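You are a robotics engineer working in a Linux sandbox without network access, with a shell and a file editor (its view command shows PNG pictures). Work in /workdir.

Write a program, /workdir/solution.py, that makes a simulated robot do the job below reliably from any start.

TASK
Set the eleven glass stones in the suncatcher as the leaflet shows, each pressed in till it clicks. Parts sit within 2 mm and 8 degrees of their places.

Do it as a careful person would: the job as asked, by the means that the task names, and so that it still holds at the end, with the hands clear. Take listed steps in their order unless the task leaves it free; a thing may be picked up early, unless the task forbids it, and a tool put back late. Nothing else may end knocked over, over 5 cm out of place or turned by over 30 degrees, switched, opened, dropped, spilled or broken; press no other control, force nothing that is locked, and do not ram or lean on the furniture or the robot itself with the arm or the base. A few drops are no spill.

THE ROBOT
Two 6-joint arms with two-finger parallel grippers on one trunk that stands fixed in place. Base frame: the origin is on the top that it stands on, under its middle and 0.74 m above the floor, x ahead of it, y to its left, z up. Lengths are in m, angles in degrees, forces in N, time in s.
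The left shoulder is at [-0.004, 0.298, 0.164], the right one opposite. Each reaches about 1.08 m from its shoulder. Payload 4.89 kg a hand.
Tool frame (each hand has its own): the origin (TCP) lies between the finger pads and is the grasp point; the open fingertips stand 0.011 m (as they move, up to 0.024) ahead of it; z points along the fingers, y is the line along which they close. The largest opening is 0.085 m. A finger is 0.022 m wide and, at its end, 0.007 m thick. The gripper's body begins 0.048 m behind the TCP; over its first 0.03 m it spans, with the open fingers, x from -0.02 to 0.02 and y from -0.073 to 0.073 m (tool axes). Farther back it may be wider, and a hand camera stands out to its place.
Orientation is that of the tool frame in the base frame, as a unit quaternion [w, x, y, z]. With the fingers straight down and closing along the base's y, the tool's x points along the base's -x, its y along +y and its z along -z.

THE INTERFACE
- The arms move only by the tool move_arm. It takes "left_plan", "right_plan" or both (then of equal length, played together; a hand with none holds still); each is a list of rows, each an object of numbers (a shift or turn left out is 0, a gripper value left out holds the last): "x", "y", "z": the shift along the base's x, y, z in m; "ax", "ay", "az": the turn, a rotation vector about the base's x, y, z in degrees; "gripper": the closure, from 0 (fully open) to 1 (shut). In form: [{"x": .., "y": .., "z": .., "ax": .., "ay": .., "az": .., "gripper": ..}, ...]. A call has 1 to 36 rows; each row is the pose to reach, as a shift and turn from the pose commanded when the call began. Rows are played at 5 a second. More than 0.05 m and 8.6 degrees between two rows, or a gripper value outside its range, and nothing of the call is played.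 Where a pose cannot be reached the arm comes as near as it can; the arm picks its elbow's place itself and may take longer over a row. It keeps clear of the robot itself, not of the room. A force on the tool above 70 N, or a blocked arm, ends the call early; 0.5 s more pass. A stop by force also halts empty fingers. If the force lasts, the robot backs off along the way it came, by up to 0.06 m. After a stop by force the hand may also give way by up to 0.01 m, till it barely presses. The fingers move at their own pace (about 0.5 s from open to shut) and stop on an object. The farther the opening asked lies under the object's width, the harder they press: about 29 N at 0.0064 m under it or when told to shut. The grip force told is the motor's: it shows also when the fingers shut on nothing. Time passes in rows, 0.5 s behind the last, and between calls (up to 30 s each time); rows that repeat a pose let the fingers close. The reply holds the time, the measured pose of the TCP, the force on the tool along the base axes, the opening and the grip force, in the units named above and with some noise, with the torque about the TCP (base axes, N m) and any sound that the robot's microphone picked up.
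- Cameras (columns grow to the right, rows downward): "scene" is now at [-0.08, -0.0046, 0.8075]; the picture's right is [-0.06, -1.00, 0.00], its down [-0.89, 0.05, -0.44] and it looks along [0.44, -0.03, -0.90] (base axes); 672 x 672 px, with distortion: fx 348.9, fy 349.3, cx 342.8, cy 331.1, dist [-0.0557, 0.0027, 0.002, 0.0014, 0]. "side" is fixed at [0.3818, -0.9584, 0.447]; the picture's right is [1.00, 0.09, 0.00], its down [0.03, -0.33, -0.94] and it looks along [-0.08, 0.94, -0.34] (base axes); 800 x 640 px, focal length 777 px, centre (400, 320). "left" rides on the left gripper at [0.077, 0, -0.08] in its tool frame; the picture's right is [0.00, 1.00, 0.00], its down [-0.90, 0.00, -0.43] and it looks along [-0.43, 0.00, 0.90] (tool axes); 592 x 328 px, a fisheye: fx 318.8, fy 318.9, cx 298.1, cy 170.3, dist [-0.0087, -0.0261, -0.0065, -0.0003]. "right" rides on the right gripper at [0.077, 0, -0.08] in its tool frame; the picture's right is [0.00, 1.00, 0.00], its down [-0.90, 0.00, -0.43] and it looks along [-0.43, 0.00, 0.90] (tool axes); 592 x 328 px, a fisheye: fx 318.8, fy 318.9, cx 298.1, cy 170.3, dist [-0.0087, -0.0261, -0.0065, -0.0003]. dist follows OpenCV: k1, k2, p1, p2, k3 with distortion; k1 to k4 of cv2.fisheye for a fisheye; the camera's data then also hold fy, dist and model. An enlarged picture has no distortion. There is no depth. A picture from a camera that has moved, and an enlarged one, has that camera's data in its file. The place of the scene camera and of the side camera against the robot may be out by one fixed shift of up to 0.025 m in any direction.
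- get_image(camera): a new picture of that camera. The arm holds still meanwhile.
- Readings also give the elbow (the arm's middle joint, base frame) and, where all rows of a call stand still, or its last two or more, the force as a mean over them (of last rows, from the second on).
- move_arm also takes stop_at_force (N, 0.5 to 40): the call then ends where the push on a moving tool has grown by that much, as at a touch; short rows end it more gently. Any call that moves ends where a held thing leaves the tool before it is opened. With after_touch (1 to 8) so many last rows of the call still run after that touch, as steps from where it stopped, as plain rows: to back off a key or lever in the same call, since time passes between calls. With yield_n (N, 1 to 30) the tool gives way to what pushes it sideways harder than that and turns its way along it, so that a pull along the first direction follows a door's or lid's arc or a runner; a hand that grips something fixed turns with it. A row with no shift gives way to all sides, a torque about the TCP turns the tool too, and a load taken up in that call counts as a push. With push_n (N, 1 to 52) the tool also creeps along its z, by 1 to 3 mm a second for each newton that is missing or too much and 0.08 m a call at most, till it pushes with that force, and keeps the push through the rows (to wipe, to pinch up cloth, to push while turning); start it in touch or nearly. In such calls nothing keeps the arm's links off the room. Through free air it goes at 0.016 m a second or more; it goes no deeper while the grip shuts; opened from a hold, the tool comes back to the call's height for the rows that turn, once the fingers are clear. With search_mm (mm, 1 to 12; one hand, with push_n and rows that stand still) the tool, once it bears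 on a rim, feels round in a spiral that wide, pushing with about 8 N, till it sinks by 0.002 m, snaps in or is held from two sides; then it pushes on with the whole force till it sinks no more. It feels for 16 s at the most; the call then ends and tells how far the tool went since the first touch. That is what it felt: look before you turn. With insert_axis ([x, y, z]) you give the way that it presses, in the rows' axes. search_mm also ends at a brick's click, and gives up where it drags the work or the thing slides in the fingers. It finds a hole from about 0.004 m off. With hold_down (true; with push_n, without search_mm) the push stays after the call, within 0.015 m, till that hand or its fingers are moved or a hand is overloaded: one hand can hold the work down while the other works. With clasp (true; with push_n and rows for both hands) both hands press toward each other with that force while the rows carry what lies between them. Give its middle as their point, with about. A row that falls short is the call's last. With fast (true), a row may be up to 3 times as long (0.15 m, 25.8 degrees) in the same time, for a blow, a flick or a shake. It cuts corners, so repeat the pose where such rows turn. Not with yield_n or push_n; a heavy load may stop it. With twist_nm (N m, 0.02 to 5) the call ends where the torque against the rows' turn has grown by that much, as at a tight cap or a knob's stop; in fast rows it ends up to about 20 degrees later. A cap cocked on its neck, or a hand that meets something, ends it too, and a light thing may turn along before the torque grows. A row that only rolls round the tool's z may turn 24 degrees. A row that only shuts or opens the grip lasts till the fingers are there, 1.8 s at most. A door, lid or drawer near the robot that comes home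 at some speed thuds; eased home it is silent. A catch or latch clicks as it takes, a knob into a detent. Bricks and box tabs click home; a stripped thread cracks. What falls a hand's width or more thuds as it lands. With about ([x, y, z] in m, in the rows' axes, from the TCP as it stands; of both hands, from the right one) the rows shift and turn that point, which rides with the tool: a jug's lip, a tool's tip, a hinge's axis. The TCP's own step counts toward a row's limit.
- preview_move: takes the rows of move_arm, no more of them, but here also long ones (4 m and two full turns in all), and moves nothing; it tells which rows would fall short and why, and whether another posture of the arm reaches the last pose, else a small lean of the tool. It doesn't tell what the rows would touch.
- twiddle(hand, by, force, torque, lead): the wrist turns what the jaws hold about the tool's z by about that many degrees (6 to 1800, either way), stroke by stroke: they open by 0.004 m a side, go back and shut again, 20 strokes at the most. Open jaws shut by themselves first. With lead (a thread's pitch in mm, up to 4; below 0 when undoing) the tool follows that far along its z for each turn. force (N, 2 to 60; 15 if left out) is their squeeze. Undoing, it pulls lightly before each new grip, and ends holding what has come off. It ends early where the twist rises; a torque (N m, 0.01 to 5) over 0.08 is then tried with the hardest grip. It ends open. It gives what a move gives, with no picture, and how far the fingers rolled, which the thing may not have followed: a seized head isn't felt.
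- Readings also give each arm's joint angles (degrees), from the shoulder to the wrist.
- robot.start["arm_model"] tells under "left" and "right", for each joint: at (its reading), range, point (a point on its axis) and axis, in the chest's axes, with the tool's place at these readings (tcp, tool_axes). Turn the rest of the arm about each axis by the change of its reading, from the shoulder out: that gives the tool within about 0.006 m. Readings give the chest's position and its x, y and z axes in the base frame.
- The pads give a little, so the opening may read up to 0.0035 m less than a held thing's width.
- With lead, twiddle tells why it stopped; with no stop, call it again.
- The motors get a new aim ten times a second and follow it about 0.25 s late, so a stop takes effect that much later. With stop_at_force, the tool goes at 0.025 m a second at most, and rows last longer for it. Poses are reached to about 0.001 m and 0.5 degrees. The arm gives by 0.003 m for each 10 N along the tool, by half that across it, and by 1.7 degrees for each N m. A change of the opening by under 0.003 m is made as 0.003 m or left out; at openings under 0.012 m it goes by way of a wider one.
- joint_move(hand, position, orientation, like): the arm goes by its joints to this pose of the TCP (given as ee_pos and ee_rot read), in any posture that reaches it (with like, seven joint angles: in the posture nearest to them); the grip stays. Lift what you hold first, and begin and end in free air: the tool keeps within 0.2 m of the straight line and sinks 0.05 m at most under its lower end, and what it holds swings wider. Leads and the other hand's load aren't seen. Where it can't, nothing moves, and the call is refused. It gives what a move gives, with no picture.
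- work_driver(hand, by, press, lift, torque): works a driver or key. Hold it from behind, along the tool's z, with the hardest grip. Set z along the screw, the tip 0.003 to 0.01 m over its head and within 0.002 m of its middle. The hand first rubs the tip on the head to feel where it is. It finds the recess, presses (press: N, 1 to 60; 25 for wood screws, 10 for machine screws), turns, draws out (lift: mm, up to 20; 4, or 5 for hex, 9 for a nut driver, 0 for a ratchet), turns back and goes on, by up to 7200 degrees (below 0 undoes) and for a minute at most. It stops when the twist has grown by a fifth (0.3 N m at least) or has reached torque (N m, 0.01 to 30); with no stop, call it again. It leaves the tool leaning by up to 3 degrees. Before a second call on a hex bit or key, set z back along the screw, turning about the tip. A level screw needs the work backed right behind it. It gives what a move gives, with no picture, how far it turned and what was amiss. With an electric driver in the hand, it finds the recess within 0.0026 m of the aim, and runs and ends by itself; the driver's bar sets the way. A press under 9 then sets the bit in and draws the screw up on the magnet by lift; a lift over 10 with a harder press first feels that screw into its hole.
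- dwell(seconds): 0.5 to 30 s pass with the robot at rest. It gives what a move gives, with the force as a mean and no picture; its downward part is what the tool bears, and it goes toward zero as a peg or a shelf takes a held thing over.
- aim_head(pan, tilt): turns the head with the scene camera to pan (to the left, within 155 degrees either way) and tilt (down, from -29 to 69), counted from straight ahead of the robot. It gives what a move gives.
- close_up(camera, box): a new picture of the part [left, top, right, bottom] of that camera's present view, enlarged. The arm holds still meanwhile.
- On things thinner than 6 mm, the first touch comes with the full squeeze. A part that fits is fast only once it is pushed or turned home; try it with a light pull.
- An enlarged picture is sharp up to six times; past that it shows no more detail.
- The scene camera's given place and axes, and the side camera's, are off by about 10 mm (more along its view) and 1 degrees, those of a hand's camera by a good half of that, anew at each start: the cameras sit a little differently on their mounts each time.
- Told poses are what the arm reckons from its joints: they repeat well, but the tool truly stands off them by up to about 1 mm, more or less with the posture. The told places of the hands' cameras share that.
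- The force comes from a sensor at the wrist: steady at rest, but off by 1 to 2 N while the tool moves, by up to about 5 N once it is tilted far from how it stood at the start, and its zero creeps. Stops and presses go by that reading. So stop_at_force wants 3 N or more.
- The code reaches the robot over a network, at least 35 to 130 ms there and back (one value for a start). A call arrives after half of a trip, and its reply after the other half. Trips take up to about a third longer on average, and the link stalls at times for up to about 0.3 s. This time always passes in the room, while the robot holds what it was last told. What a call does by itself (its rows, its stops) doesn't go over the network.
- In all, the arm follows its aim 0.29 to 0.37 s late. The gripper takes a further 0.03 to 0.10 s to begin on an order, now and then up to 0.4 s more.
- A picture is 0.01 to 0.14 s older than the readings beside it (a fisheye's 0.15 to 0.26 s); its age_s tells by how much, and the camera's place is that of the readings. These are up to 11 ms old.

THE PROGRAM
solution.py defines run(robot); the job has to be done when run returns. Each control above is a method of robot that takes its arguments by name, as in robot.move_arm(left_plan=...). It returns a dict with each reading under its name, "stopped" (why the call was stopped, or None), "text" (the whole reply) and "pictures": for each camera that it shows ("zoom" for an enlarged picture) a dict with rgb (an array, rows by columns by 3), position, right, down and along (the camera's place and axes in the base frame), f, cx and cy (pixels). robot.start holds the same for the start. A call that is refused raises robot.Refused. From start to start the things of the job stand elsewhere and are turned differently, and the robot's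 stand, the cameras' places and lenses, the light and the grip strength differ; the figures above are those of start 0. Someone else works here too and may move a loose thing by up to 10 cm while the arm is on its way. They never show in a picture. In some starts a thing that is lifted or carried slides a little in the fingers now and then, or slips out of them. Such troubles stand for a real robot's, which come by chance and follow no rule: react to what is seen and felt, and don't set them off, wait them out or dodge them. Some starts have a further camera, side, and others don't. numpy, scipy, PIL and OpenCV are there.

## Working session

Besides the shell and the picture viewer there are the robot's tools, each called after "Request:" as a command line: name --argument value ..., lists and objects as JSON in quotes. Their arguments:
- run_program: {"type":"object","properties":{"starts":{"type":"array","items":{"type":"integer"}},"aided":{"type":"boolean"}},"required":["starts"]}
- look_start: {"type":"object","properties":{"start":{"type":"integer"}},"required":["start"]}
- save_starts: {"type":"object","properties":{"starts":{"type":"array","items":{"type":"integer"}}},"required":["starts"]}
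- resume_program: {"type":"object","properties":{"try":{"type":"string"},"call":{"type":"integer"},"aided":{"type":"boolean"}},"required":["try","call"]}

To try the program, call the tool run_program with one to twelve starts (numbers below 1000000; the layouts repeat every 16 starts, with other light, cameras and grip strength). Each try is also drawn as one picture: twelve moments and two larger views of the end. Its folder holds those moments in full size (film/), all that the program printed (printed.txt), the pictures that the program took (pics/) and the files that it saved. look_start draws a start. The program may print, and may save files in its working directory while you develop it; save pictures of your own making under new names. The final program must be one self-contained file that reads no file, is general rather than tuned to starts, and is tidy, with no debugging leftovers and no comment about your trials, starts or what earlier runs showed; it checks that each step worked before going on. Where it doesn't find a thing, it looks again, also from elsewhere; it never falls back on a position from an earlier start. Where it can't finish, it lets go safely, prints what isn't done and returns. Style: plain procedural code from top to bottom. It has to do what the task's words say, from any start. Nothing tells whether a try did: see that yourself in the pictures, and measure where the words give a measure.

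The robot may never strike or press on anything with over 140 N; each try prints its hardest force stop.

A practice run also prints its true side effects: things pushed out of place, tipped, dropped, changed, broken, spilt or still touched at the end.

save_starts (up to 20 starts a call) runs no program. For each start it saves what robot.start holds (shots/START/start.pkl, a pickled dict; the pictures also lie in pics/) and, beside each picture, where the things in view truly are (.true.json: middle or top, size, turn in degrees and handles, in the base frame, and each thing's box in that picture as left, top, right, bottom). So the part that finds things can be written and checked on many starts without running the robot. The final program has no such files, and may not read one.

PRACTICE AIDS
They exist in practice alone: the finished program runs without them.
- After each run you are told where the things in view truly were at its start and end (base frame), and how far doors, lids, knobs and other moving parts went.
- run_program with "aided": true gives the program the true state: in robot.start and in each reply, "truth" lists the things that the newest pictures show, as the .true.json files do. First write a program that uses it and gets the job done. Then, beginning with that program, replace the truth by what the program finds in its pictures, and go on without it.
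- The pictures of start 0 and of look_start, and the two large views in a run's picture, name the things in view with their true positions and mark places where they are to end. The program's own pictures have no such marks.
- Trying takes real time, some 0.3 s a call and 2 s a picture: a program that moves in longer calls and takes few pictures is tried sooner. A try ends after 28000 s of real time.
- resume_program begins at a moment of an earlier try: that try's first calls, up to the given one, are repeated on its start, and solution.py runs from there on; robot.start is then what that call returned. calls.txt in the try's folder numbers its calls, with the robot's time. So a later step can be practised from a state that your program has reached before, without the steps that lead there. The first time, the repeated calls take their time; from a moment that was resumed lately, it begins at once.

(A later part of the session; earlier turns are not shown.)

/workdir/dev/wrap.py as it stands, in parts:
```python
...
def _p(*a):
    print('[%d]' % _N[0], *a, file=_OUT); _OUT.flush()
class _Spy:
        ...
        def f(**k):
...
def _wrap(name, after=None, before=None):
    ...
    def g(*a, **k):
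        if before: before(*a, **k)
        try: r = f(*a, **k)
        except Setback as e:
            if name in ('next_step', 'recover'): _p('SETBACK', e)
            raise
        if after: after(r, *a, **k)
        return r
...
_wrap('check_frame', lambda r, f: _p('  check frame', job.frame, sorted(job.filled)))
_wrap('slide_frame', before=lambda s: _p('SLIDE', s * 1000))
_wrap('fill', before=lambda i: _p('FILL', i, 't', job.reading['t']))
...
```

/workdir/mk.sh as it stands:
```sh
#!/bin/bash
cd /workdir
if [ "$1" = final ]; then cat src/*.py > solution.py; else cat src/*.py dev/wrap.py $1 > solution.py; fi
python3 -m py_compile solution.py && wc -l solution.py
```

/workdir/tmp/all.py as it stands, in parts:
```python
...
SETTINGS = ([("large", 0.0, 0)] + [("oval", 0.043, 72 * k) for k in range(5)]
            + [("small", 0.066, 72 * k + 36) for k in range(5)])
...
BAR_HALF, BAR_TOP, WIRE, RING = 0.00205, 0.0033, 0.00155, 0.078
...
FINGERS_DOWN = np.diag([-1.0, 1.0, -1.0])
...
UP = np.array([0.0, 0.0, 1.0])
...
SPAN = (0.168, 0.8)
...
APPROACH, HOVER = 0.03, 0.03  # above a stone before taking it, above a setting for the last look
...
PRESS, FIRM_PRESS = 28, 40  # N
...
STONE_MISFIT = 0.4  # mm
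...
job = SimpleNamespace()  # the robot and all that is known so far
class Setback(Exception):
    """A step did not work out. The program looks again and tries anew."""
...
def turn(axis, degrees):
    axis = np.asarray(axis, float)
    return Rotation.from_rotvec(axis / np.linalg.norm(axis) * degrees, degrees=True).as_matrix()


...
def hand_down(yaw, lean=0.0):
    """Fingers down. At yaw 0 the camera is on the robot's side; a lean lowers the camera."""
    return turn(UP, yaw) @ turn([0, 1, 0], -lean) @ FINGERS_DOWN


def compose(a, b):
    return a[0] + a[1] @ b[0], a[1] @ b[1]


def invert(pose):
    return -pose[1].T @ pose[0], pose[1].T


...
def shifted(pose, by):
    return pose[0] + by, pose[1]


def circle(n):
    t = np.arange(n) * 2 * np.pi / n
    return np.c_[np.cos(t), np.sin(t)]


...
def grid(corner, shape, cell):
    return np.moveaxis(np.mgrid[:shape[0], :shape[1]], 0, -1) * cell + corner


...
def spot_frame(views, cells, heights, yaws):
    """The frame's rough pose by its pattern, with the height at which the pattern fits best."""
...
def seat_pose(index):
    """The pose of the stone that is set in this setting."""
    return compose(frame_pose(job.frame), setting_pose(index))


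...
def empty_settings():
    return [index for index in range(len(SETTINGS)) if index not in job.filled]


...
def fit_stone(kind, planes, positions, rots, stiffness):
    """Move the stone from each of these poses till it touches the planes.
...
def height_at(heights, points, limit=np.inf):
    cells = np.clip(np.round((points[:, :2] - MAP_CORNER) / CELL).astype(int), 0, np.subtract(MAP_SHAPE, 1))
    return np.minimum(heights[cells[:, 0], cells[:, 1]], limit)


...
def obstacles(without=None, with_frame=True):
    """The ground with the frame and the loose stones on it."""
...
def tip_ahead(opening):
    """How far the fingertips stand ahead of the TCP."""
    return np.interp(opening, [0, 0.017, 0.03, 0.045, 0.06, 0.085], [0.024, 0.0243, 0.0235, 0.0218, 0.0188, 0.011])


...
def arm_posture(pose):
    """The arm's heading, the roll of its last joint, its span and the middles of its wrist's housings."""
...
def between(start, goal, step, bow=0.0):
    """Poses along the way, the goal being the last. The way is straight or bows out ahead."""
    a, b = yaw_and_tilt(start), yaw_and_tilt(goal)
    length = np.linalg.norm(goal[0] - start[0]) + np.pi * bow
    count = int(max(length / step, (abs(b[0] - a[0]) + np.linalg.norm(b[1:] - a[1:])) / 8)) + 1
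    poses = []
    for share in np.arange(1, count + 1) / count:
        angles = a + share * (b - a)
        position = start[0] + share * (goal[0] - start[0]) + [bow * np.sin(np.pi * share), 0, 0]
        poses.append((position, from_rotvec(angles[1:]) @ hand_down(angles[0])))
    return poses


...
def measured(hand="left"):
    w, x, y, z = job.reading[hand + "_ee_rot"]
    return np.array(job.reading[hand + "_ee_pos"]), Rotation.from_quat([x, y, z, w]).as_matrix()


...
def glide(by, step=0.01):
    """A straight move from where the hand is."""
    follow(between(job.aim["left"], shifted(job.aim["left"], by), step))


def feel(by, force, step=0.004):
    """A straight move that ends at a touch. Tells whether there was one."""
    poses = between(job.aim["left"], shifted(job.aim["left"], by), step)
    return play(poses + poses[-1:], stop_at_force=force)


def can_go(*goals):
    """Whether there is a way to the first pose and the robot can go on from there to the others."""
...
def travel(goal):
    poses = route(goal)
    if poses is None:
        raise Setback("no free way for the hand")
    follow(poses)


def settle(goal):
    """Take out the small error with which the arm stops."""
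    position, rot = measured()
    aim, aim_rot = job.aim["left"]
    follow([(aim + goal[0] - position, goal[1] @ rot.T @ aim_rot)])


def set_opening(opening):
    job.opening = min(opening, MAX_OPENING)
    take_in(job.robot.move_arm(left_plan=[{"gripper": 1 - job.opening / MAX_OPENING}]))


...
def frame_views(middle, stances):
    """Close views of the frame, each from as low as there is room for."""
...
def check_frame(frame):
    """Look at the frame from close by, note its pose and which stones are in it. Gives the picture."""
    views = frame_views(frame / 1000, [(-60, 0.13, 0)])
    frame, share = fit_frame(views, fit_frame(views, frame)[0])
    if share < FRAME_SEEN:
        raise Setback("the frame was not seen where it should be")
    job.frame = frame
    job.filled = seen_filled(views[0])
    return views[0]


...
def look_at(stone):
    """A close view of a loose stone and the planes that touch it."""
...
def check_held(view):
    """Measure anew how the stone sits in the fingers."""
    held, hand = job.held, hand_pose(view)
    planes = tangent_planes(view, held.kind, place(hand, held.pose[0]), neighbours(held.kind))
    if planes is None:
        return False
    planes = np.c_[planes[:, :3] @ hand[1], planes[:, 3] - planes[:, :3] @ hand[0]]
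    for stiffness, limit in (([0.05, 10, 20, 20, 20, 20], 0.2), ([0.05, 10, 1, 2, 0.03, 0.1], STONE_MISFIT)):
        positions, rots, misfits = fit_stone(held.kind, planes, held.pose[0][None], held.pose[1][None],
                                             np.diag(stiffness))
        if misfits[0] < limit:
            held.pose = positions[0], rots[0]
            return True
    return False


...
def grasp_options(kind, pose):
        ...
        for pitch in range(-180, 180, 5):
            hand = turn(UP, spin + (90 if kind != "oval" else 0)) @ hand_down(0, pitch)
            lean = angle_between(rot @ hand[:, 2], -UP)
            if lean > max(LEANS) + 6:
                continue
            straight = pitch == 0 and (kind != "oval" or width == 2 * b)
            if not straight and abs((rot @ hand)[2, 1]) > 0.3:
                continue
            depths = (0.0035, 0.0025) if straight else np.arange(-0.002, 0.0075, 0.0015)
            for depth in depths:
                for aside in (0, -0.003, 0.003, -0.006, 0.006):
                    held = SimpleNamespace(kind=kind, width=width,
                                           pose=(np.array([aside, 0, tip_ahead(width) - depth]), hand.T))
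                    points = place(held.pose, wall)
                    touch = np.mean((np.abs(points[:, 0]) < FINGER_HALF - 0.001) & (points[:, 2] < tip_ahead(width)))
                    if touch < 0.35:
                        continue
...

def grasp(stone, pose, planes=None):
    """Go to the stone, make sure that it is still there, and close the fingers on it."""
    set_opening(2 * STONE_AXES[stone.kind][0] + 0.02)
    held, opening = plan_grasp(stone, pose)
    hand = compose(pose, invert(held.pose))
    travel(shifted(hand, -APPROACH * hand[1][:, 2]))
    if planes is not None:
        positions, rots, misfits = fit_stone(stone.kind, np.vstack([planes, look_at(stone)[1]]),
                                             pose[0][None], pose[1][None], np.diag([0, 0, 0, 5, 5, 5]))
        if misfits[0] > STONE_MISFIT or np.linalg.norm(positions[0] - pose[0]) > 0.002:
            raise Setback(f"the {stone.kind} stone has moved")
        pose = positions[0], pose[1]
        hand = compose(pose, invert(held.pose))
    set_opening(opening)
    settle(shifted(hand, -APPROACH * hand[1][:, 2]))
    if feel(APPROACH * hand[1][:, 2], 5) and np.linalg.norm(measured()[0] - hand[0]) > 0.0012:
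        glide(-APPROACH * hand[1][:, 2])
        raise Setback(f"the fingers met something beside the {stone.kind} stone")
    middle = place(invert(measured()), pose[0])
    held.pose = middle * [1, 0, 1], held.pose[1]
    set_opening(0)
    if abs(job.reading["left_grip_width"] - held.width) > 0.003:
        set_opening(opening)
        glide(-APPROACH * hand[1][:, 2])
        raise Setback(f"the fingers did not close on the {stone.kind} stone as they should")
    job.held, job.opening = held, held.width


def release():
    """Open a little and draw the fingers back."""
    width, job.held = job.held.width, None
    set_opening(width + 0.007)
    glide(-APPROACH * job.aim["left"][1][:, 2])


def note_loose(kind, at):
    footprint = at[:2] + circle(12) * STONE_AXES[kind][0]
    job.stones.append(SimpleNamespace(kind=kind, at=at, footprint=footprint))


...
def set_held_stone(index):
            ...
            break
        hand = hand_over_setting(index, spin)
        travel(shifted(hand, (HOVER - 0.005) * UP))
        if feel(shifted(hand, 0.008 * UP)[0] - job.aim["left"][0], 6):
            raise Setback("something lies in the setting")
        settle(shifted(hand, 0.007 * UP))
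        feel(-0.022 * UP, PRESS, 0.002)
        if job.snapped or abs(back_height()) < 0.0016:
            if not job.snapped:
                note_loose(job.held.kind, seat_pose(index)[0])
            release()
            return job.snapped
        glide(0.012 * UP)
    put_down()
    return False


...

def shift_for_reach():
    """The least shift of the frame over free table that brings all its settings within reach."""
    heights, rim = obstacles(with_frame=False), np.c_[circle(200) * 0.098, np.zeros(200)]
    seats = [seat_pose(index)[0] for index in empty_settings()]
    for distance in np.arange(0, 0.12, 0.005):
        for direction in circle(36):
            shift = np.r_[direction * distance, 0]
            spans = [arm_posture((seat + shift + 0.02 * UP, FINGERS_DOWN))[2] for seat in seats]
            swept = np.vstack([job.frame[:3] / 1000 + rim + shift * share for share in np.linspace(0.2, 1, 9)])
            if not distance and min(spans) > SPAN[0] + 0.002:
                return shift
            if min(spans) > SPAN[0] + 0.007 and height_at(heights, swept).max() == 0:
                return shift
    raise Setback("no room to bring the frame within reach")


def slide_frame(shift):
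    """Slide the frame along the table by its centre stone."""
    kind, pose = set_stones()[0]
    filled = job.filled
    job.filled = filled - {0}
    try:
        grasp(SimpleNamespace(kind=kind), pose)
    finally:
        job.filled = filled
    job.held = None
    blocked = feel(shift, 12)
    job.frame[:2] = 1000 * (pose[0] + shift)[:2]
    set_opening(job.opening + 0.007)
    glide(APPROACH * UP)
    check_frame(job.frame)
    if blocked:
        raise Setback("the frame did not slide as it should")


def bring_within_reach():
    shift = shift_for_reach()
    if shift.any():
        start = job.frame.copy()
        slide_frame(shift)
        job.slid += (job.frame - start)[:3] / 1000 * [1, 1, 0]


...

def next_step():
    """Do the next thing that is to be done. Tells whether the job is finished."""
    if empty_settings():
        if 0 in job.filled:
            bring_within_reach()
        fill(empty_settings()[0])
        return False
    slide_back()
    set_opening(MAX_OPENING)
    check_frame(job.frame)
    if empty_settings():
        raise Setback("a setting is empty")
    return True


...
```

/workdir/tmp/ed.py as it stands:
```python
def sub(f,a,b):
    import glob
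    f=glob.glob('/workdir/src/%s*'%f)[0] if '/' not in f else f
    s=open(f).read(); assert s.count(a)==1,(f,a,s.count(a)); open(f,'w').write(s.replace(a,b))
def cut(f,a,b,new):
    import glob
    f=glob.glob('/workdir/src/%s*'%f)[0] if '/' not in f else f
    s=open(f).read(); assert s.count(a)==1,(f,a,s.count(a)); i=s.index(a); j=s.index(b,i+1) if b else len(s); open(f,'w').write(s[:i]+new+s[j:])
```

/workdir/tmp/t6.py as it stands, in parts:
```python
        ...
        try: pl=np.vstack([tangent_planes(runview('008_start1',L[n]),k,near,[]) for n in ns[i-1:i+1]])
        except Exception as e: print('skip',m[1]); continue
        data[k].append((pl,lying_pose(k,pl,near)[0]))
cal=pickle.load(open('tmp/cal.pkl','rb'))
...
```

```bash
cd /workdir/tmp && cat > e.py <<'E'
from ed import *
sub('50','+ np.pi * bow','+ np.pi * abs(bow)')
sub('80','depths = (0.0035, 0.0025) if straight','depths = (0.003, 0.002) if straight')
sub('70','(([0.05, 10, 20, 20, 20, 20], 0.2),','(([3, 10, 6, 20, 20, 20], 0.2),')
sub('90','''            if not job.snapped:
                note_loose(job.held.kind, seat_pose(index)[0])
            release()
            return job.snapped
''','''            release()
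            if not job.snapped:
                note_loose(SETTINGS[index][0], seat_pose(index)[0])
            return job.snapped
''')
sub('80','''def grasp(stone, pose, planes=None):''','''def grasp(stone, pose, planes):''')
cut('80','    if planes is not None:','    set_opening(opening)\n    settle','''    positions, _, misfits = fit_stone(stone.kind, np.vstack([planes, look_at(stone)[1]]),
                                      pose[0][None], pose[1][None], np.diag([0, 0, 0, 5, 5, 5]))
    if misfits[0] > STONE_MISFIT or np.linalg.norm(positions[0] - pose[0]) > 0.002:
        raise Setback(f"the {stone.kind} stone has moved")
    pose = positions[0], pose[1]
    hand = compose(pose, invert(held.pose))
''')
cut('90','def shift_for_reach','def next_step','''# ---------------------------------------------------------------- moving the frame

def in_reach(shift, margin):
    """Whether the arm could fold far enough for all open settings if the frame were shifted so."""
    hands = [(seat_pose(index)[0] + shift + 0.02 * UP, FINGERS_DOWN) for index in empty_settings()]
    return min(arm_posture(hand)[2] for hand in hands) > SPAN[0] + margin


def ring_gaps():
    """The directions from the frame's middle in which a finger fits inside its outer ring."""
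    return [turn(UP, job.frame[3] + 72 * k + aside)[:, 0] for k in range(5) for aside in (-14, 14)]


def slide_frame(way, distance):
    """Slide the frame by its outer ring: pull with a finger inside it, or push from outside."""
    middle, start = np.r_[job.frame[:2] / 1000, 0], job.frame.copy()
    set_opening(0.013)
    position = middle + way * (RING if distance > 0 else RING + 0.02) + (tip_ahead(job.opening) + 0.02) * UP
    bearing = np.degrees(np.arctan2(way[1], way[0]))
    hands = [(position, hand_down(bearing + side)) for side in (90, -90)]
    hands = [hand for hand in hands if can_go(hand, shifted(hand, way * distance - 0.02 * UP))]
    if not hands:
        raise Setback("no room to take hold of the frame")
    travel(hands[0])
    settle(hands[0])
    feel(-0.024 * UP, 4, 0.002)
    on_table = measured()[0][2] - tip_ahead(job.opening) < 0.002
    glide(0.001 * UP)
    if not on_table:
        raise Setback("the fingers met something beside the frame's ring")
    blocked = feel(way * (distance + 0.005 * np.sign(distance)), 10)
    glide(-way * 0.003 * np.sign(distance))
    glide(APPROACH * UP)
    frame = start + np.r_[way * distance * 1000, 0]
    job.slid += way * distance * (not blocked)
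    check_frame(frame)


def bring_within_reach():
    """If the frame lies too near the arm's foot, pull it the least way over free table."""
    if in_reach(0, 0):
        return
    heights = obstacles(with_frame=False)
    rim = job.frame[:3] / 1000 + np.c_[circle(200) * (RING + 0.02), np.zeros(200)]
    pulls = []
    for way in ring_gaps():
        for distance in np.arange(0.015, 0.17, 0.005):
            ahead = rim[(rim - rim.mean(axis=0)) @ way > 0]
            if height_at(heights, ahead + way * distance).max() > 0:
                break
            if in_reach(way * distance, 0.008):
                pulls.append((distance + 0.03 * job.dice.random() * job.setbacks, distance, way))
                break
    if not pulls:
        raise Setback("no room to bring the frame within reach")
    _, distance, way = min(pulls, key=lambda pull: pull[0])
    slide_frame(way, distance)


def slide_back():
    """Push the frame back to about where it was."""
    if np.linalg.norm(job.slid) > 0.025:
        way = max(ring_gaps(), key=lambda way: way @ job.slid + 0.01 * job.dice.random() * job.setbacks)
        slide_frame(way, -way @ job.slid)


# ---------------------------------------------------------------- the whole job

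''')
sub('90','''        if 0 in job.filled:
            bring_within_reach()
''','''        bring_within_reach()
''')
sub('90','''    on_table = measured()[0][2] - tip_ahead(job.opening) < 0.002
    glide(0.001 * UP)
    if not on_table:
''','''    tips = measured()[0][2] - tip_ahead(job.opening)
    glide(0.001 * UP)
    if tips > 0.002:
''')
sub('90','''    middle, start = np.r_[job.frame[:2] / 1000, 0], job.frame.copy()
''','''    middle = np.r_[job.frame[:2] / 1000, 0]
''')
sub('90','''    frame = start + np.r_[way * distance * 1000, 0]
    job.slid += way * distance * (not blocked)
    check_frame(frame)
''','''    if blocked:
        raise Setback("the frame did not slide freely")
    job.slid += way * distance
    job.frame = job.frame + np.r_[way * distance * 1000, 0]
    check_frame(job.frame)
''')
sub('70','''    views = frame_views(frame / 1000, [(-60, 0.13, 0)])
    frame, share''','''    views = frame_views(frame / 1000, [(-60, 0.13, 0)])
    _, frame = spot_frame(views, grid(frame[:2] / 1000 - 0.11, (111, 111), 0.002), (0,), frame[3] + np.arange(-20, 21, 2))
    frame, share''')
W='/workdir/dev/wrap.py'
sub(W,"before=lambda s: _p('SLIDE', s * 1000)","before=lambda w, d: _p('SLIDE', w, d * 1000)")
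sub(W,"        except Setback as e:\n            if name in ('next_step', 'recover'): _p('SETBACK', e)","        except Exception as e:\n            if name in ('next_step', 'recover'): _p('SETBACK', e, [(f.name, f.lineno) for f in _tb.extract_tb(e.__traceback__) if f.name != 'g'][-4:])")
E
python3 e.py && cd .. && ./mk.sh && cat > tmp/chk.py <<'E'
# summary of a run's traces
import sys,glob,re
for d in sorted(glob.glob('/workdir/runs/%s*'%sys.argv[1])):
    try: t=open(d+'/trace.txt').read().splitlines()
    except: continue
    print(d.split('/')[-1], t[-1][:6])
    for l in t:
        if re.search(r"SETBACK|SLIDE|PRESS|pop|thud|preview|  back ",l): print('   ',re.sub(r' +',' ',l)[:210])
E
```

```text
1567 solution.py
```

Request:
run_program --starts '[3,4,7,14]' --aided true

```text
start 3: the program ran to its end; ended at 627 s after 427 calls; force stops 0; side effects: none; picture: runs/010_start3/film.png
truly, at the start (base frame, m): suncatcher frame middle [0.181, 0.184, 0.003], turned 26.0 degrees; large round stone middle [0.271, -0.214, 0.016], turned -93.0 degrees; oval stone middle [0.203, -0.055, 0.016], turned -3.0 degrees; oval stone middle [0.212, -0.258, 0.016], turned -83.0 degrees; oval stone middle [0.139, -0.063, 0.016], turned -57.0 degrees; oval stone middle [0.15, -0.25, 0.016], turned -114.0 degrees; oval stone middle [0.172, -0.128, 0.016], turned 72.0 degrees; small round stone middle [0.262, -0.139, 0.016], turned 92.0 degrees; small round stone middle [0.352, -0.163, 0.008], turned -176.0 degrees; small round stone middle [0.351, -0.228, 0.008], turned 57.0 degrees; small round stone middle [0.329, -0.05, 0.008], turned 101.0 degrees; small round stone middle [0.223, -0.18, 0.016], turned -87.0 degrees; leaflet middle [0.468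, 0.125, 0.133], turned -91.0 degrees; teal t-shirt middle [0.28, -0.387, 0.032], its own corners (two of the hem, then the upper outer ends) [[0.285, -0.466, 0.001], [0.276, -0.394, 0.001], [0.378, -0.337, 0.001], [0.203, -0.442, 0.001]], the middle of its top edge [0.302, -0.303, 0.005], 20% lying open; window handle middle [0.629, -0.193, 0.587], turned to 0.0 degrees (shut 0.0, open 90.0)
truly, at the end (base frame, m): suncatcher frame middle [0.209, 0.143, 0.003], turned 24.0 degrees; large round stone middle [0.212, 0.136, 0.011], turned -93.0 degrees; oval stone middle [0.244, 0.165, 0.011], turned -138.0 degrees; oval stone middle [0.195, 0.175, 0.011], turned 115.0 degrees; oval stone middle [0.17, 0.131, 0.011], turned -174.0 degrees; oval stone middle [0.25, 0.114, 0.011], turned -30.0 degrees; oval stone middle [0.204, 0.094, 0.011], turned 78.0 degrees; small round stone middle [0.278, 0.143, 0.011], turned 96.0 degrees; small round stone middle [0.155, 0.169, 0.011], turned 61.0 degrees; small round stone middle [0.164, 0.091, 0.011], turned 48.0 degrees; small round stone middle [0.226, 0.2, 0.011], turned 138.0 degrees; small round stone middle [0.239, 0.075, 0.011], turned 10.0 degrees; leaflet middle [0.468, 0.125, 0.133], turned -91.0 degrees; white bead board middle [0.219, -0.14, 0.004], turned -90.0 degrees
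truly, parts that move: window handle turns from 0 (shut) to 90 (open) degrees: 0 at the start, 0 to 0 on the way, 0 at the end
Setback: the frame did not slide freely.
Setback: the frame did not slide freely.
Setback: the frame did not slide freely.
Setback: the frame did not slide freely.
All eleven stones are set.

start 4: the program ran to its end; ended at 577 s after 405 calls; force stops 0; side effects: none; picture: runs/010_start4/film.png
truly, at the start (base frame, m): suncatcher frame middle [0.181, 0.165, 0.003], turned 49.0 degrees; large round stone middle [0.088, -0.125, 0.008], turned -10.0 degrees; oval stone middle [0.328, -0.098, 0.012], turned -163.0 degrees; oval stone middle [0.221, -0.069, 0.016], turned 159.0 degrees; oval stone middle [0.173, -0.246, 0.016], turned -118.0 degrees; oval stone middle [0.219, -0.129, 0.016], turned 113.0 degrees; oval stone middle [0.199, -0.19, 0.016], turned 167.0 degrees; small round stone middle [0.223, -0.249, 0.016], turned 73.0 degrees; small round stone middle [0.351, -0.177, 0.008], turned 20.0 degrees; small round stone middle [0.284, -0.249, 0.016], turned -42.0 degrees; small round stone middle [0.345, -0.251, 0.008], turned 68.0 degrees; small round stone middle [0.174, -0.074, 0.016], turned 89.0 degrees; leaflet middle [0.479, 0.066, 0.133], turned -89.0 degrees; teal t-shirt middle [0.28, -0.387, 0.032], its own corners (two of the hem, then the upper outer ends) [[0.285, -0.466, 0.001], [0.276, -0.394, 0.001], [0.378, -0.337, 0.001], [0.203, -0.442, 0.001]], the middle of its top edge [0.302, -0.303, 0.005], 20% lying open; window handle middle [0.629, -0.193, 0.587], turned to 0.0 degrees (shut 0.0, open 90.0)
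truly, at the end (base frame, m): suncatcher frame middle [0.196, 0.136, 0.003], turned 46.0 degrees; large round stone middle [0.202, 0.13, 0.011], turned -4.0 degrees; oval stone middle [0.171, 0.16, 0.011], turned 137.0 degrees; oval stone middle [0.244, 0.124, 0.011], turned 172.0 degrees; oval stone middle [0.21, 0.088, 0.011], turned -80.0 degrees; oval stone middle [0.164, 0.109, 0.011], turned 29.0 degrees; oval stone middle [0.22, 0.169, 0.011], turned 65.0 degrees; small round stone middle [0.19, 0.195, 0.011], turned -25.0 degrees; small round stone middle [0.25, 0.084, 0.011], turned -13.0 degrees; small round stone middle [0.173, 0.07, 0.011], turned -55.0 degrees; small round stone middle [0.26, 0.161, 0.011], turned 50.0 degrees; small round stone middle [0.136, 0.139, 0.011], turned 38.0 degrees; leaflet middle [0.479, 0.066, 0.133], turned -89.0 degrees; white bead board middle [0.219, -0.14, 0.004], turned -90.0 degrees
truly, parts that move: window handle turns from 0 (shut) to 90 (open) degrees: 0 at the start, 0 to 0 on the way, 0 at the end
Setback: the frame did not slide freely.
Setback: a setting is empty.
All eleven stones are set.

start 7: the program ran to its end; ended at 557 s after 396 calls; force stops 0; side effects: none; picture: runs/010_start7/film.png
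truly, at the start (base frame, m): suncatcher frame middle [0.176, 0.116, 0.003], turned -165.0 degrees; large round stone middle [0.119, -0.272, 0.014], turned -154.0 degrees; oval stone middle [0.352, -0.208, 0.008], turned 23.0 degrees; oval stone middle [0.317, -0.108, 0.016], turned 17.0 degrees; oval stone middle [0.205, -0.133, 0.016], turned -31.0 degrees; oval stone middle [0.354, -0.264, 0.008], turned -14.0 degrees; oval stone middle [0.172, -0.282, 0.016], turned 99.0 degrees; small round stone middle [0.26, -0.185, 0.016], turned 88.0 degrees; small round stone middle [0.16, -0.133, 0.016], turned -170.0 degrees; small round stone middle [0.269, -0.238, 0.016], turned -24.0 degrees; small round stone middle [0.238, -0.091, 0.016], turned 82.0 degrees; small round stone middle [0.109, -0.105, 0.008], turned -25.0 degrees; leaflet middle [0.469, 0.067, 0.133], turned -86.0 degrees; window handle middle [0.629, -0.243, 0.587], turned to 0.0 degrees (shut 0.0, open 90.0); teal t-shirt middle [0.28, -0.437, 0.032], its own corners (two of the hem, then the upper outer ends) [[0.285, -0.516, 0.001], [0.276, -0.444, 0.001], [0.378, -0.387, 0.001], [0.203, -0.492, 0.001]], the middle of its top edge [0.302, -0.353, 0.005], 20% lying open
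truly, at the end (base frame, m): suncatcher frame middle [0.175, 0.1, 0.003], turned -165.0 degrees; large round stone middle [0.173, 0.108, 0.011], turned -163.0 degrees; oval stone middle [0.184, 0.066, 0.011], turned -76.0 degrees; oval stone middle [0.216, 0.106, 0.011], turned -3.0 degrees; oval stone middle [0.188, 0.148, 0.011], turned 70.0 degrees; oval stone middle [0.137, 0.084, 0.011], turned 33.0 degrees; oval stone middle [0.14, 0.135, 0.011], turned 141.0 degrees; small round stone middle [0.228, 0.144, 0.011], turned 83.0 degrees; small round stone middle [0.107, 0.111, 0.011], turned 151.0 degrees; small round stone middle [0.225, 0.066, 0.011], turned -23.0 degrees; small round stone middle [0.156, 0.171, 0.011], turned -31.0 degrees; small round stone middle [0.15, 0.046, 0.011], turned 24.0 degrees; leaflet middle [0.469, 0.067, 0.133], turned -86.0 degrees; white bead board middle [0.219, -0.19, 0.004], turned -90.0 degrees
truly, parts that move: window handle turns from 0 (shut) to 90 (open) degrees: 0 at the start, 0 to 0 on the way, 0 at the end
Setback: the frame did not slide freely.
Setback: the frame did not slide freely.
Setback: the oval stone is not where it was seen.
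All eleven stones are set.

start 14: the program ran to its end; ended at 542 s after 377 calls; force stops 0; side effects: none; picture: runs/010_start14/film.png
truly, at the start (base frame, m): suncatcher frame middle [0.191, 0.129, 0.003], turned -158.0 degrees; large round stone middle [0.154, -0.268, 0.016], turned -54.0 degrees; oval stone middle [0.139, -0.197, 0.016], turned 12.0 degrees; oval stone middle [0.185, -0.104, 0.016], turned 68.0 degrees; oval stone middle [0.245, -0.297, 0.016], turned 82.0 degrees; oval stone middle [0.114, -0.113, 0.012], turned -53.0 degrees; oval stone middle [0.272, -0.192, 0.016], turned 59.0 degrees; small round stone middle [0.35, -0.188, 0.008], turned -53.0 degrees; small round stone middle [0.353, -0.144, 0.008], turned 18.0 degrees; small round stone middle [0.349, -0.304, 0.008], turned 6.0 degrees; small round stone middle [0.282, -0.139, 0.016], turned 59.0 degrees; small round stone middle [0.284, -0.276, 0.016], turned -100.0 degrees; leaflet middle [0.473, 0.118, 0.133], turned -91.0 degrees; window handle middle [0.629, -0.243, 0.587], turned to 0.0 degrees (shut 0.0, open 90.0); teal t-shirt middle [0.28, -0.437, 0.032], its own corners (two of the hem, then the upper outer ends) [[0.285, -0.516, 0.001], [0.276, -0.444, 0.001], [0.378, -0.387, 0.001], [0.203, -0.492, 0.001]], the middle of its top edge [0.302, -0.353, 0.005], 20% lying open
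truly, at the end (base frame, m): suncatcher frame middle [0.215, 0.111, 0.003], turned -158.0 degrees; large round stone middle [0.212, 0.118, 0.011], turned -49.0 degrees; oval stone middle [0.222, 0.16, 0.011], turned -104.0 degrees; oval stone middle [0.255, 0.121, 0.011], turned -176.0 degrees; oval stone middle [0.179, 0.091, 0.011], turned 40.0 degrees; oval stone middle [0.028, -0.123, 0.008], turned -42.0 degrees; oval stone middle [0.175, 0.141, 0.011], turned -33.0 degrees; small round stone middle [0.35, -0.188, 0.008], turned -53.0 degrees; small round stone middle [0.353, -0.144, 0.008], turned 18.0 degrees; small round stone middle [0.349, -0.304, 0.008], turned 6.0 degrees; small round stone middle [0.282, -0.139, 0.016], turned 59.0 degrees; small round stone middle [0.284, -0.276, 0.016], turned -100.0 degrees; leaflet middle [0.473, 0.118, 0.133], turned -91.0 degrees; white bead board middle [0.219, -0.19, 0.004], turned -90.0 degrees
truly, parts that move: window handle turns from 0 (shut) to 90 (open) degrees: 0 at the start, 0 to 0 on the way, 0 at the end
Setback: the frame did not slide freely.
Setback: the frame did not slide freely.
Setback: the frame did not slide freely.
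Setback: no loose oval stone was seen.
Setback: no loose oval stone was seen.
Setback: no loose oval stone was seen.
Setback: no loose oval stone was seen.
Setback: no loose oval stone was seen.
Setback: no loose oval stone was seen.
Setback: no loose oval stone was seen.
Setback: no loose oval stone was seen.
Setback: no loose oval stone was seen.
Setback: no loose oval stone was seen.
Not done: still to set: oval, small, small, small, small, small.
```

```bash
cd /workdir && python3 tmp/chk.py 010; wc -l src/*.py; cat src/10_head.py
```

```text
010_start14 [376] 
    [32] SLIDE [ 0.58 -0.81 0. ] 30.000000000000004
    [42] SETBACK the frame did not slide freely [('next_step', 1429), ('bring_within_reach', 1414), ('slide_frame', 1390)]
    [58] SLIDE [ 0.58 -0.82 0. ] 25.0
    [68] SETBACK the frame did not slide freely [('next_step', 1429), ('bring_within_reach', 1414), ('slide_frame', 1390)]
    [162] SLIDE [ 0.98 -0.19 0. ] 15.0
    [172] SETBACK the frame did not slide freely [('next_step', 1429), ('bring_within_reach', 1414), ('slide_frame', 1390)]
    [240] SETBACK no loose oval stone was seen [('next_step', 1430), ('fill', 1334), ('next_stone', 1324)]
    [256] SETBACK no loose oval stone was seen [('next_step', 1430), ('fill', 1334), ('next_stone', 1324)]
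    [271] SETBACK no loose oval stone was seen [('next_step', 1430), ('fill', 1334), ('next_stone', 1324)]
    [286] SETBACK no loose oval stone was seen [('next_step', 1430), ('fill', 1334), ('next_stone', 1324)]
    [301] SETBACK no loose oval stone was seen [('next_step', 1430), ('fill', 1334), ('next_stone', 1324)]
    [316] SETBACK no loose oval stone was seen [('next_step', 1430), ('fill', 1334), ('next_stone', 1324)]
    [331] SETBACK no loose oval stone was seen [('next_step', 1430), ('fill', 1334), ('next_stone', 1324)]
    [346] SETBACK no loose oval stone was seen [('next_step', 1430), ('fill', 1334), ('next_stone', 1324)]
    [361] SETBACK no loose oval stone was seen [('next_step', 1430), ('fill', 1334), ('next_stone', 1324)]
    [376] SETBACK no loose oval stone was seen [('next_step', 1430), ('fill', 1334), ('next_stone', 1324)]
010_start3 [426] 
    [32] SLIDE [ 0.07 -1. 0. ] 60.000000000000014
    [42] SETBACK the frame did not slide freely [('next_step', 1429), ('bring_within_reach', 1414), ('slide_frame', 1390)]
    [58] SLIDE [ 0.74 -0.67 0. ] 50.0
    [68] SETBACK the frame did not slide freely [('next_step', 1429), ('bring_within_reach', 1414), ('slide_frame', 1390)]
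    [84] SLIDE [ 0.97 -0.24 0. ] 40.00000000000001
    [94] SETBACK the frame did not slide freely [('next_step', 1429), ('bring_within_reach', 1414), ('slide_frame', 1390)]
    [110] SLIDE [ 0.07 -1. 0. ] 25.0
    [120] SETBACK the frame did not slide freely [('next_step', 1429), ('bring_within_reach', 1414), ('slide_frame', 1390)]
010_start4 [404] 
    [32] SLIDE [ 0.46 -0.89 0. ] 50.0
    [42] SETBACK the frame did not slide freely [('next_step', 1429), ('bring_within_reach', 1414), ('slide_frame', 1390)]
    [58] SLIDE [ 0.45 -0.89 0. ] 35.0
    [357] SLIDE [ 0.43 -0.9 0. ] -34.98971666737248
    [374] SETBACK a setting is empty [('next_step', 1436)]
    [396] PRESS FROM ABOVE
010_start7 [395] 
    [32] SLIDE [ 0.01 -1. 0. ] 25.0
    [42] SETBACK the frame did not slide freely [('next_step', 1429), ('bring_within_reach', 1414), ('slide_frame', 1390)]
    [58] SLIDE [ 0.01 -1. 0. ] 20.0
    [68] SETBACK the frame did not slide freely [('next_step', 1429), ('bring_within_reach', 1414), ('slide_frame', 1390)]
    [115] SETBACK the oval stone is not where it was seen [('next_step', 1430), ('fill', 1337), ('examine', 1034), ('look_at', 1007)]
  140 src/10_head.py
  106 src/30_pictures.py
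  162 src/40_frame.py
  210 src/45_stones.py
  179 src/50_map.py
  123 src/60_moves.py
  142 src/70_look.py
  171 src/80_handle.py
  258 src/90_main.py
 1491 total
"""Set the eleven glass stones in the suncatcher.

The left hand does the work and its camera does the seeing. The program surveys the table,
calibrates the camera on the frame and then fills the settings in the leaflet's order: the
large stone, the five ovals, the five small ones, each dome up and pressed until it snaps.
A stone that lies tipped or upside down is first turned over and set down again.

A pose is a pair (position, rotation matrix) in the base frame. Lengths are in metres.
"""
from functools import lru_cache
from types import SimpleNamespace

import cv2
import numpy as np
from scipy.ndimage import map_coordinates
from scipy.optimize import least_squares
from scipy.spatial.transform import Rotation

# The stones: semi-axes, and rings of 16 corners as (share of the semi-axes, inset, height).
STONE_AXES = {"large": (0.015, 0.015), "oval": (0.018, 0.011), "small": (0.0085, 0.0085)}
STONE_RINGS = [(1, 0.0011, 0), (1, 0, 0.0011), (1, 0, 0.0108), (0.82, 0, 0.0136), (0.46, 0, 0.0154)]
STONE_MIDDLE = 0.008  # a stone's pose is that of this point above its flat back
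WALL_TOP, STONE_TOP = STONE_RINGS[2][2], STONE_RINGS[4][2]
OUTLINE_BLUR = -0.08  # mm by which a stone looks larger than it is

# The frame: settings in the leaflet's order as (kind, distance from the middle, bearing).
SETTINGS = ([("large", 0.0, 0)] + [("oval", 0.043, 72 * k) for k in range(5)]
            + [("small", 0.066, 72 * k + 36) for k in range(5)])
BEZEL_GAP, BEZEL_WALL, BEZEL_TOP = 0.00035, 0.0028, 0.0065
BAR_HALF, BAR_TOP, WIRE, RING = 0.00205, 0.0033, 0.00155, 0.078
SEAT = 0.003  # height of a set stone's back

# The things around the work.
BOARD = (0.19, 0.25, 0.008)
LEAFLET = (0.193, 0.42, 0.265)
ROBOT_PARTS = [((0.005, 0.0), 0.05, 0.14),  # the head's foot, its pole and the right arm's foot
               ((-0.02, 0.0), 0.025, 0.8),  # as (centre, radius, top)
               ((0.06, -0.42), 0.085, 0.3)]

# The hand and its camera, in the tool frame.
MAX_OPENING = 0.085
CAMERA_AT = np.array([0.077, 0.0, -0.08])
CAMERA_AXES = np.array([[0, -0.9025, -0.4307], [1, 0, 0], [0, -0.4307, 0.9025]])
FINGERS_DOWN = np.diag([-1.0, 1.0, -1.0])
FINGER_HALF = 0.011
UP = np.array([0.0, 0.0, 1.0])

# The left arm: where its first two axes meet, its wrist's three lengths, and how near to and
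# far from the shoulder the wrist may come.
SHOULDER = np.array([0.06, 0.42, 0.164])
WRIST = (0.242, 0.1, 0.134)
SPAN = (0.168, 0.8)

# How the hand works.
SAFE_HEIGHT = 0.34  # of the TCP, above all that stands on the table
SWEEPS = [(0.3, -90, (0.24, 0.1, -0.04, -0.18, -0.3)),  # rows of survey pictures as (x, yaw, ys)
          (0.24, -90, (0.27, 0.14, 0.01, -0.12, -0.25)),
          (0.34, 90, (0.2, 0.07, -0.06, -0.19, -0.3))]
APPROACH, HOVER = 0.03, 0.03  # above a stone before taking it, above a setting for the last look
LEANS = np.arange(-50, 46, 5)
PRESS, FIRM_PRESS = 28, 40  # N
FRAME_SEEN = 0.2  # the least share of the frame's edges that a good fit finds
STONE_MISFIT = 0.4  # mm

# The map of the table: its corner, its cell and its size (rows along x, columns along y).
MAP_CORNER, CELL, MAP_SHAPE = np.array([-0.1, -0.64]), 0.001, (900, 1240)

job = SimpleNamespace()  # the robot and all that is known so far


class Setback(Exception):
    """A step did not work out. The program looks again and tries anew."""


# ---------------------------------------------------------------- geometry

def turn(axis, degrees):
    axis = np.asarray(axis, float)
    return Rotation.from_rotvec(axis / np.linalg.norm(axis) * degrees, degrees=True).as_matrix()


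def rotvec(rot):
    return Rotation.from_matrix(rot).as_rotvec(degrees=True)


def from_rotvec(degrees):
    return Rotation.from_rotvec(degrees, degrees=True).as_matrix()


def unit(v):
    return v / (np.linalg.norm(v, axis=-1, keepdims=True) + 1e-12)


def angle_between(a, b):
    return np.degrees(np.arccos(np.clip(unit(a) @ unit(b), -1, 1)))


def swing(a, b):
    """The smallest turn that takes direction a to direction b, as a rotation vector."""
    return unit(np.cross(a, b)) * angle_between(a, b)


def hand_down(yaw, lean=0.0):
    """Fingers down. At yaw 0 the camera is on the robot's side; a lean lowers the camera."""
    return turn(UP, yaw) @ turn([0, 1, 0], -lean) @ FINGERS_DOWN


def compose(a, b):
    return a[0] + a[1] @ b[0], a[1] @ b[1]


def invert(pose):
    return -pose[1].T @ pose[0], pose[1].T


def place(pose, points):
    return points @ pose[1].T + pose[0]


def shifted(pose, by):
    return pose[0] + by, pose[1]


def circle(n):
    t = np.arange(n) * 2 * np.pi / n
    return np.c_[np.cos(t), np.sin(t)]


def stone_corners(kind):
    axes = np.array(STONE_AXES[kind])
    return np.vstack([np.c_[circle(16) * (axes * share - inset), np.full(16, z - STONE_MIDDLE)]
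                      for share, inset, z in STONE_RINGS])


def setting_pose(index):
    """The pose of the stone that is set in this setting, in the frame's own axes."""
    _, distance, bearing = SETTINGS[index]
    rot = turn(UP, bearing)
    return rot @ [distance, 0, SEAT + STONE_MIDDLE], rot
```

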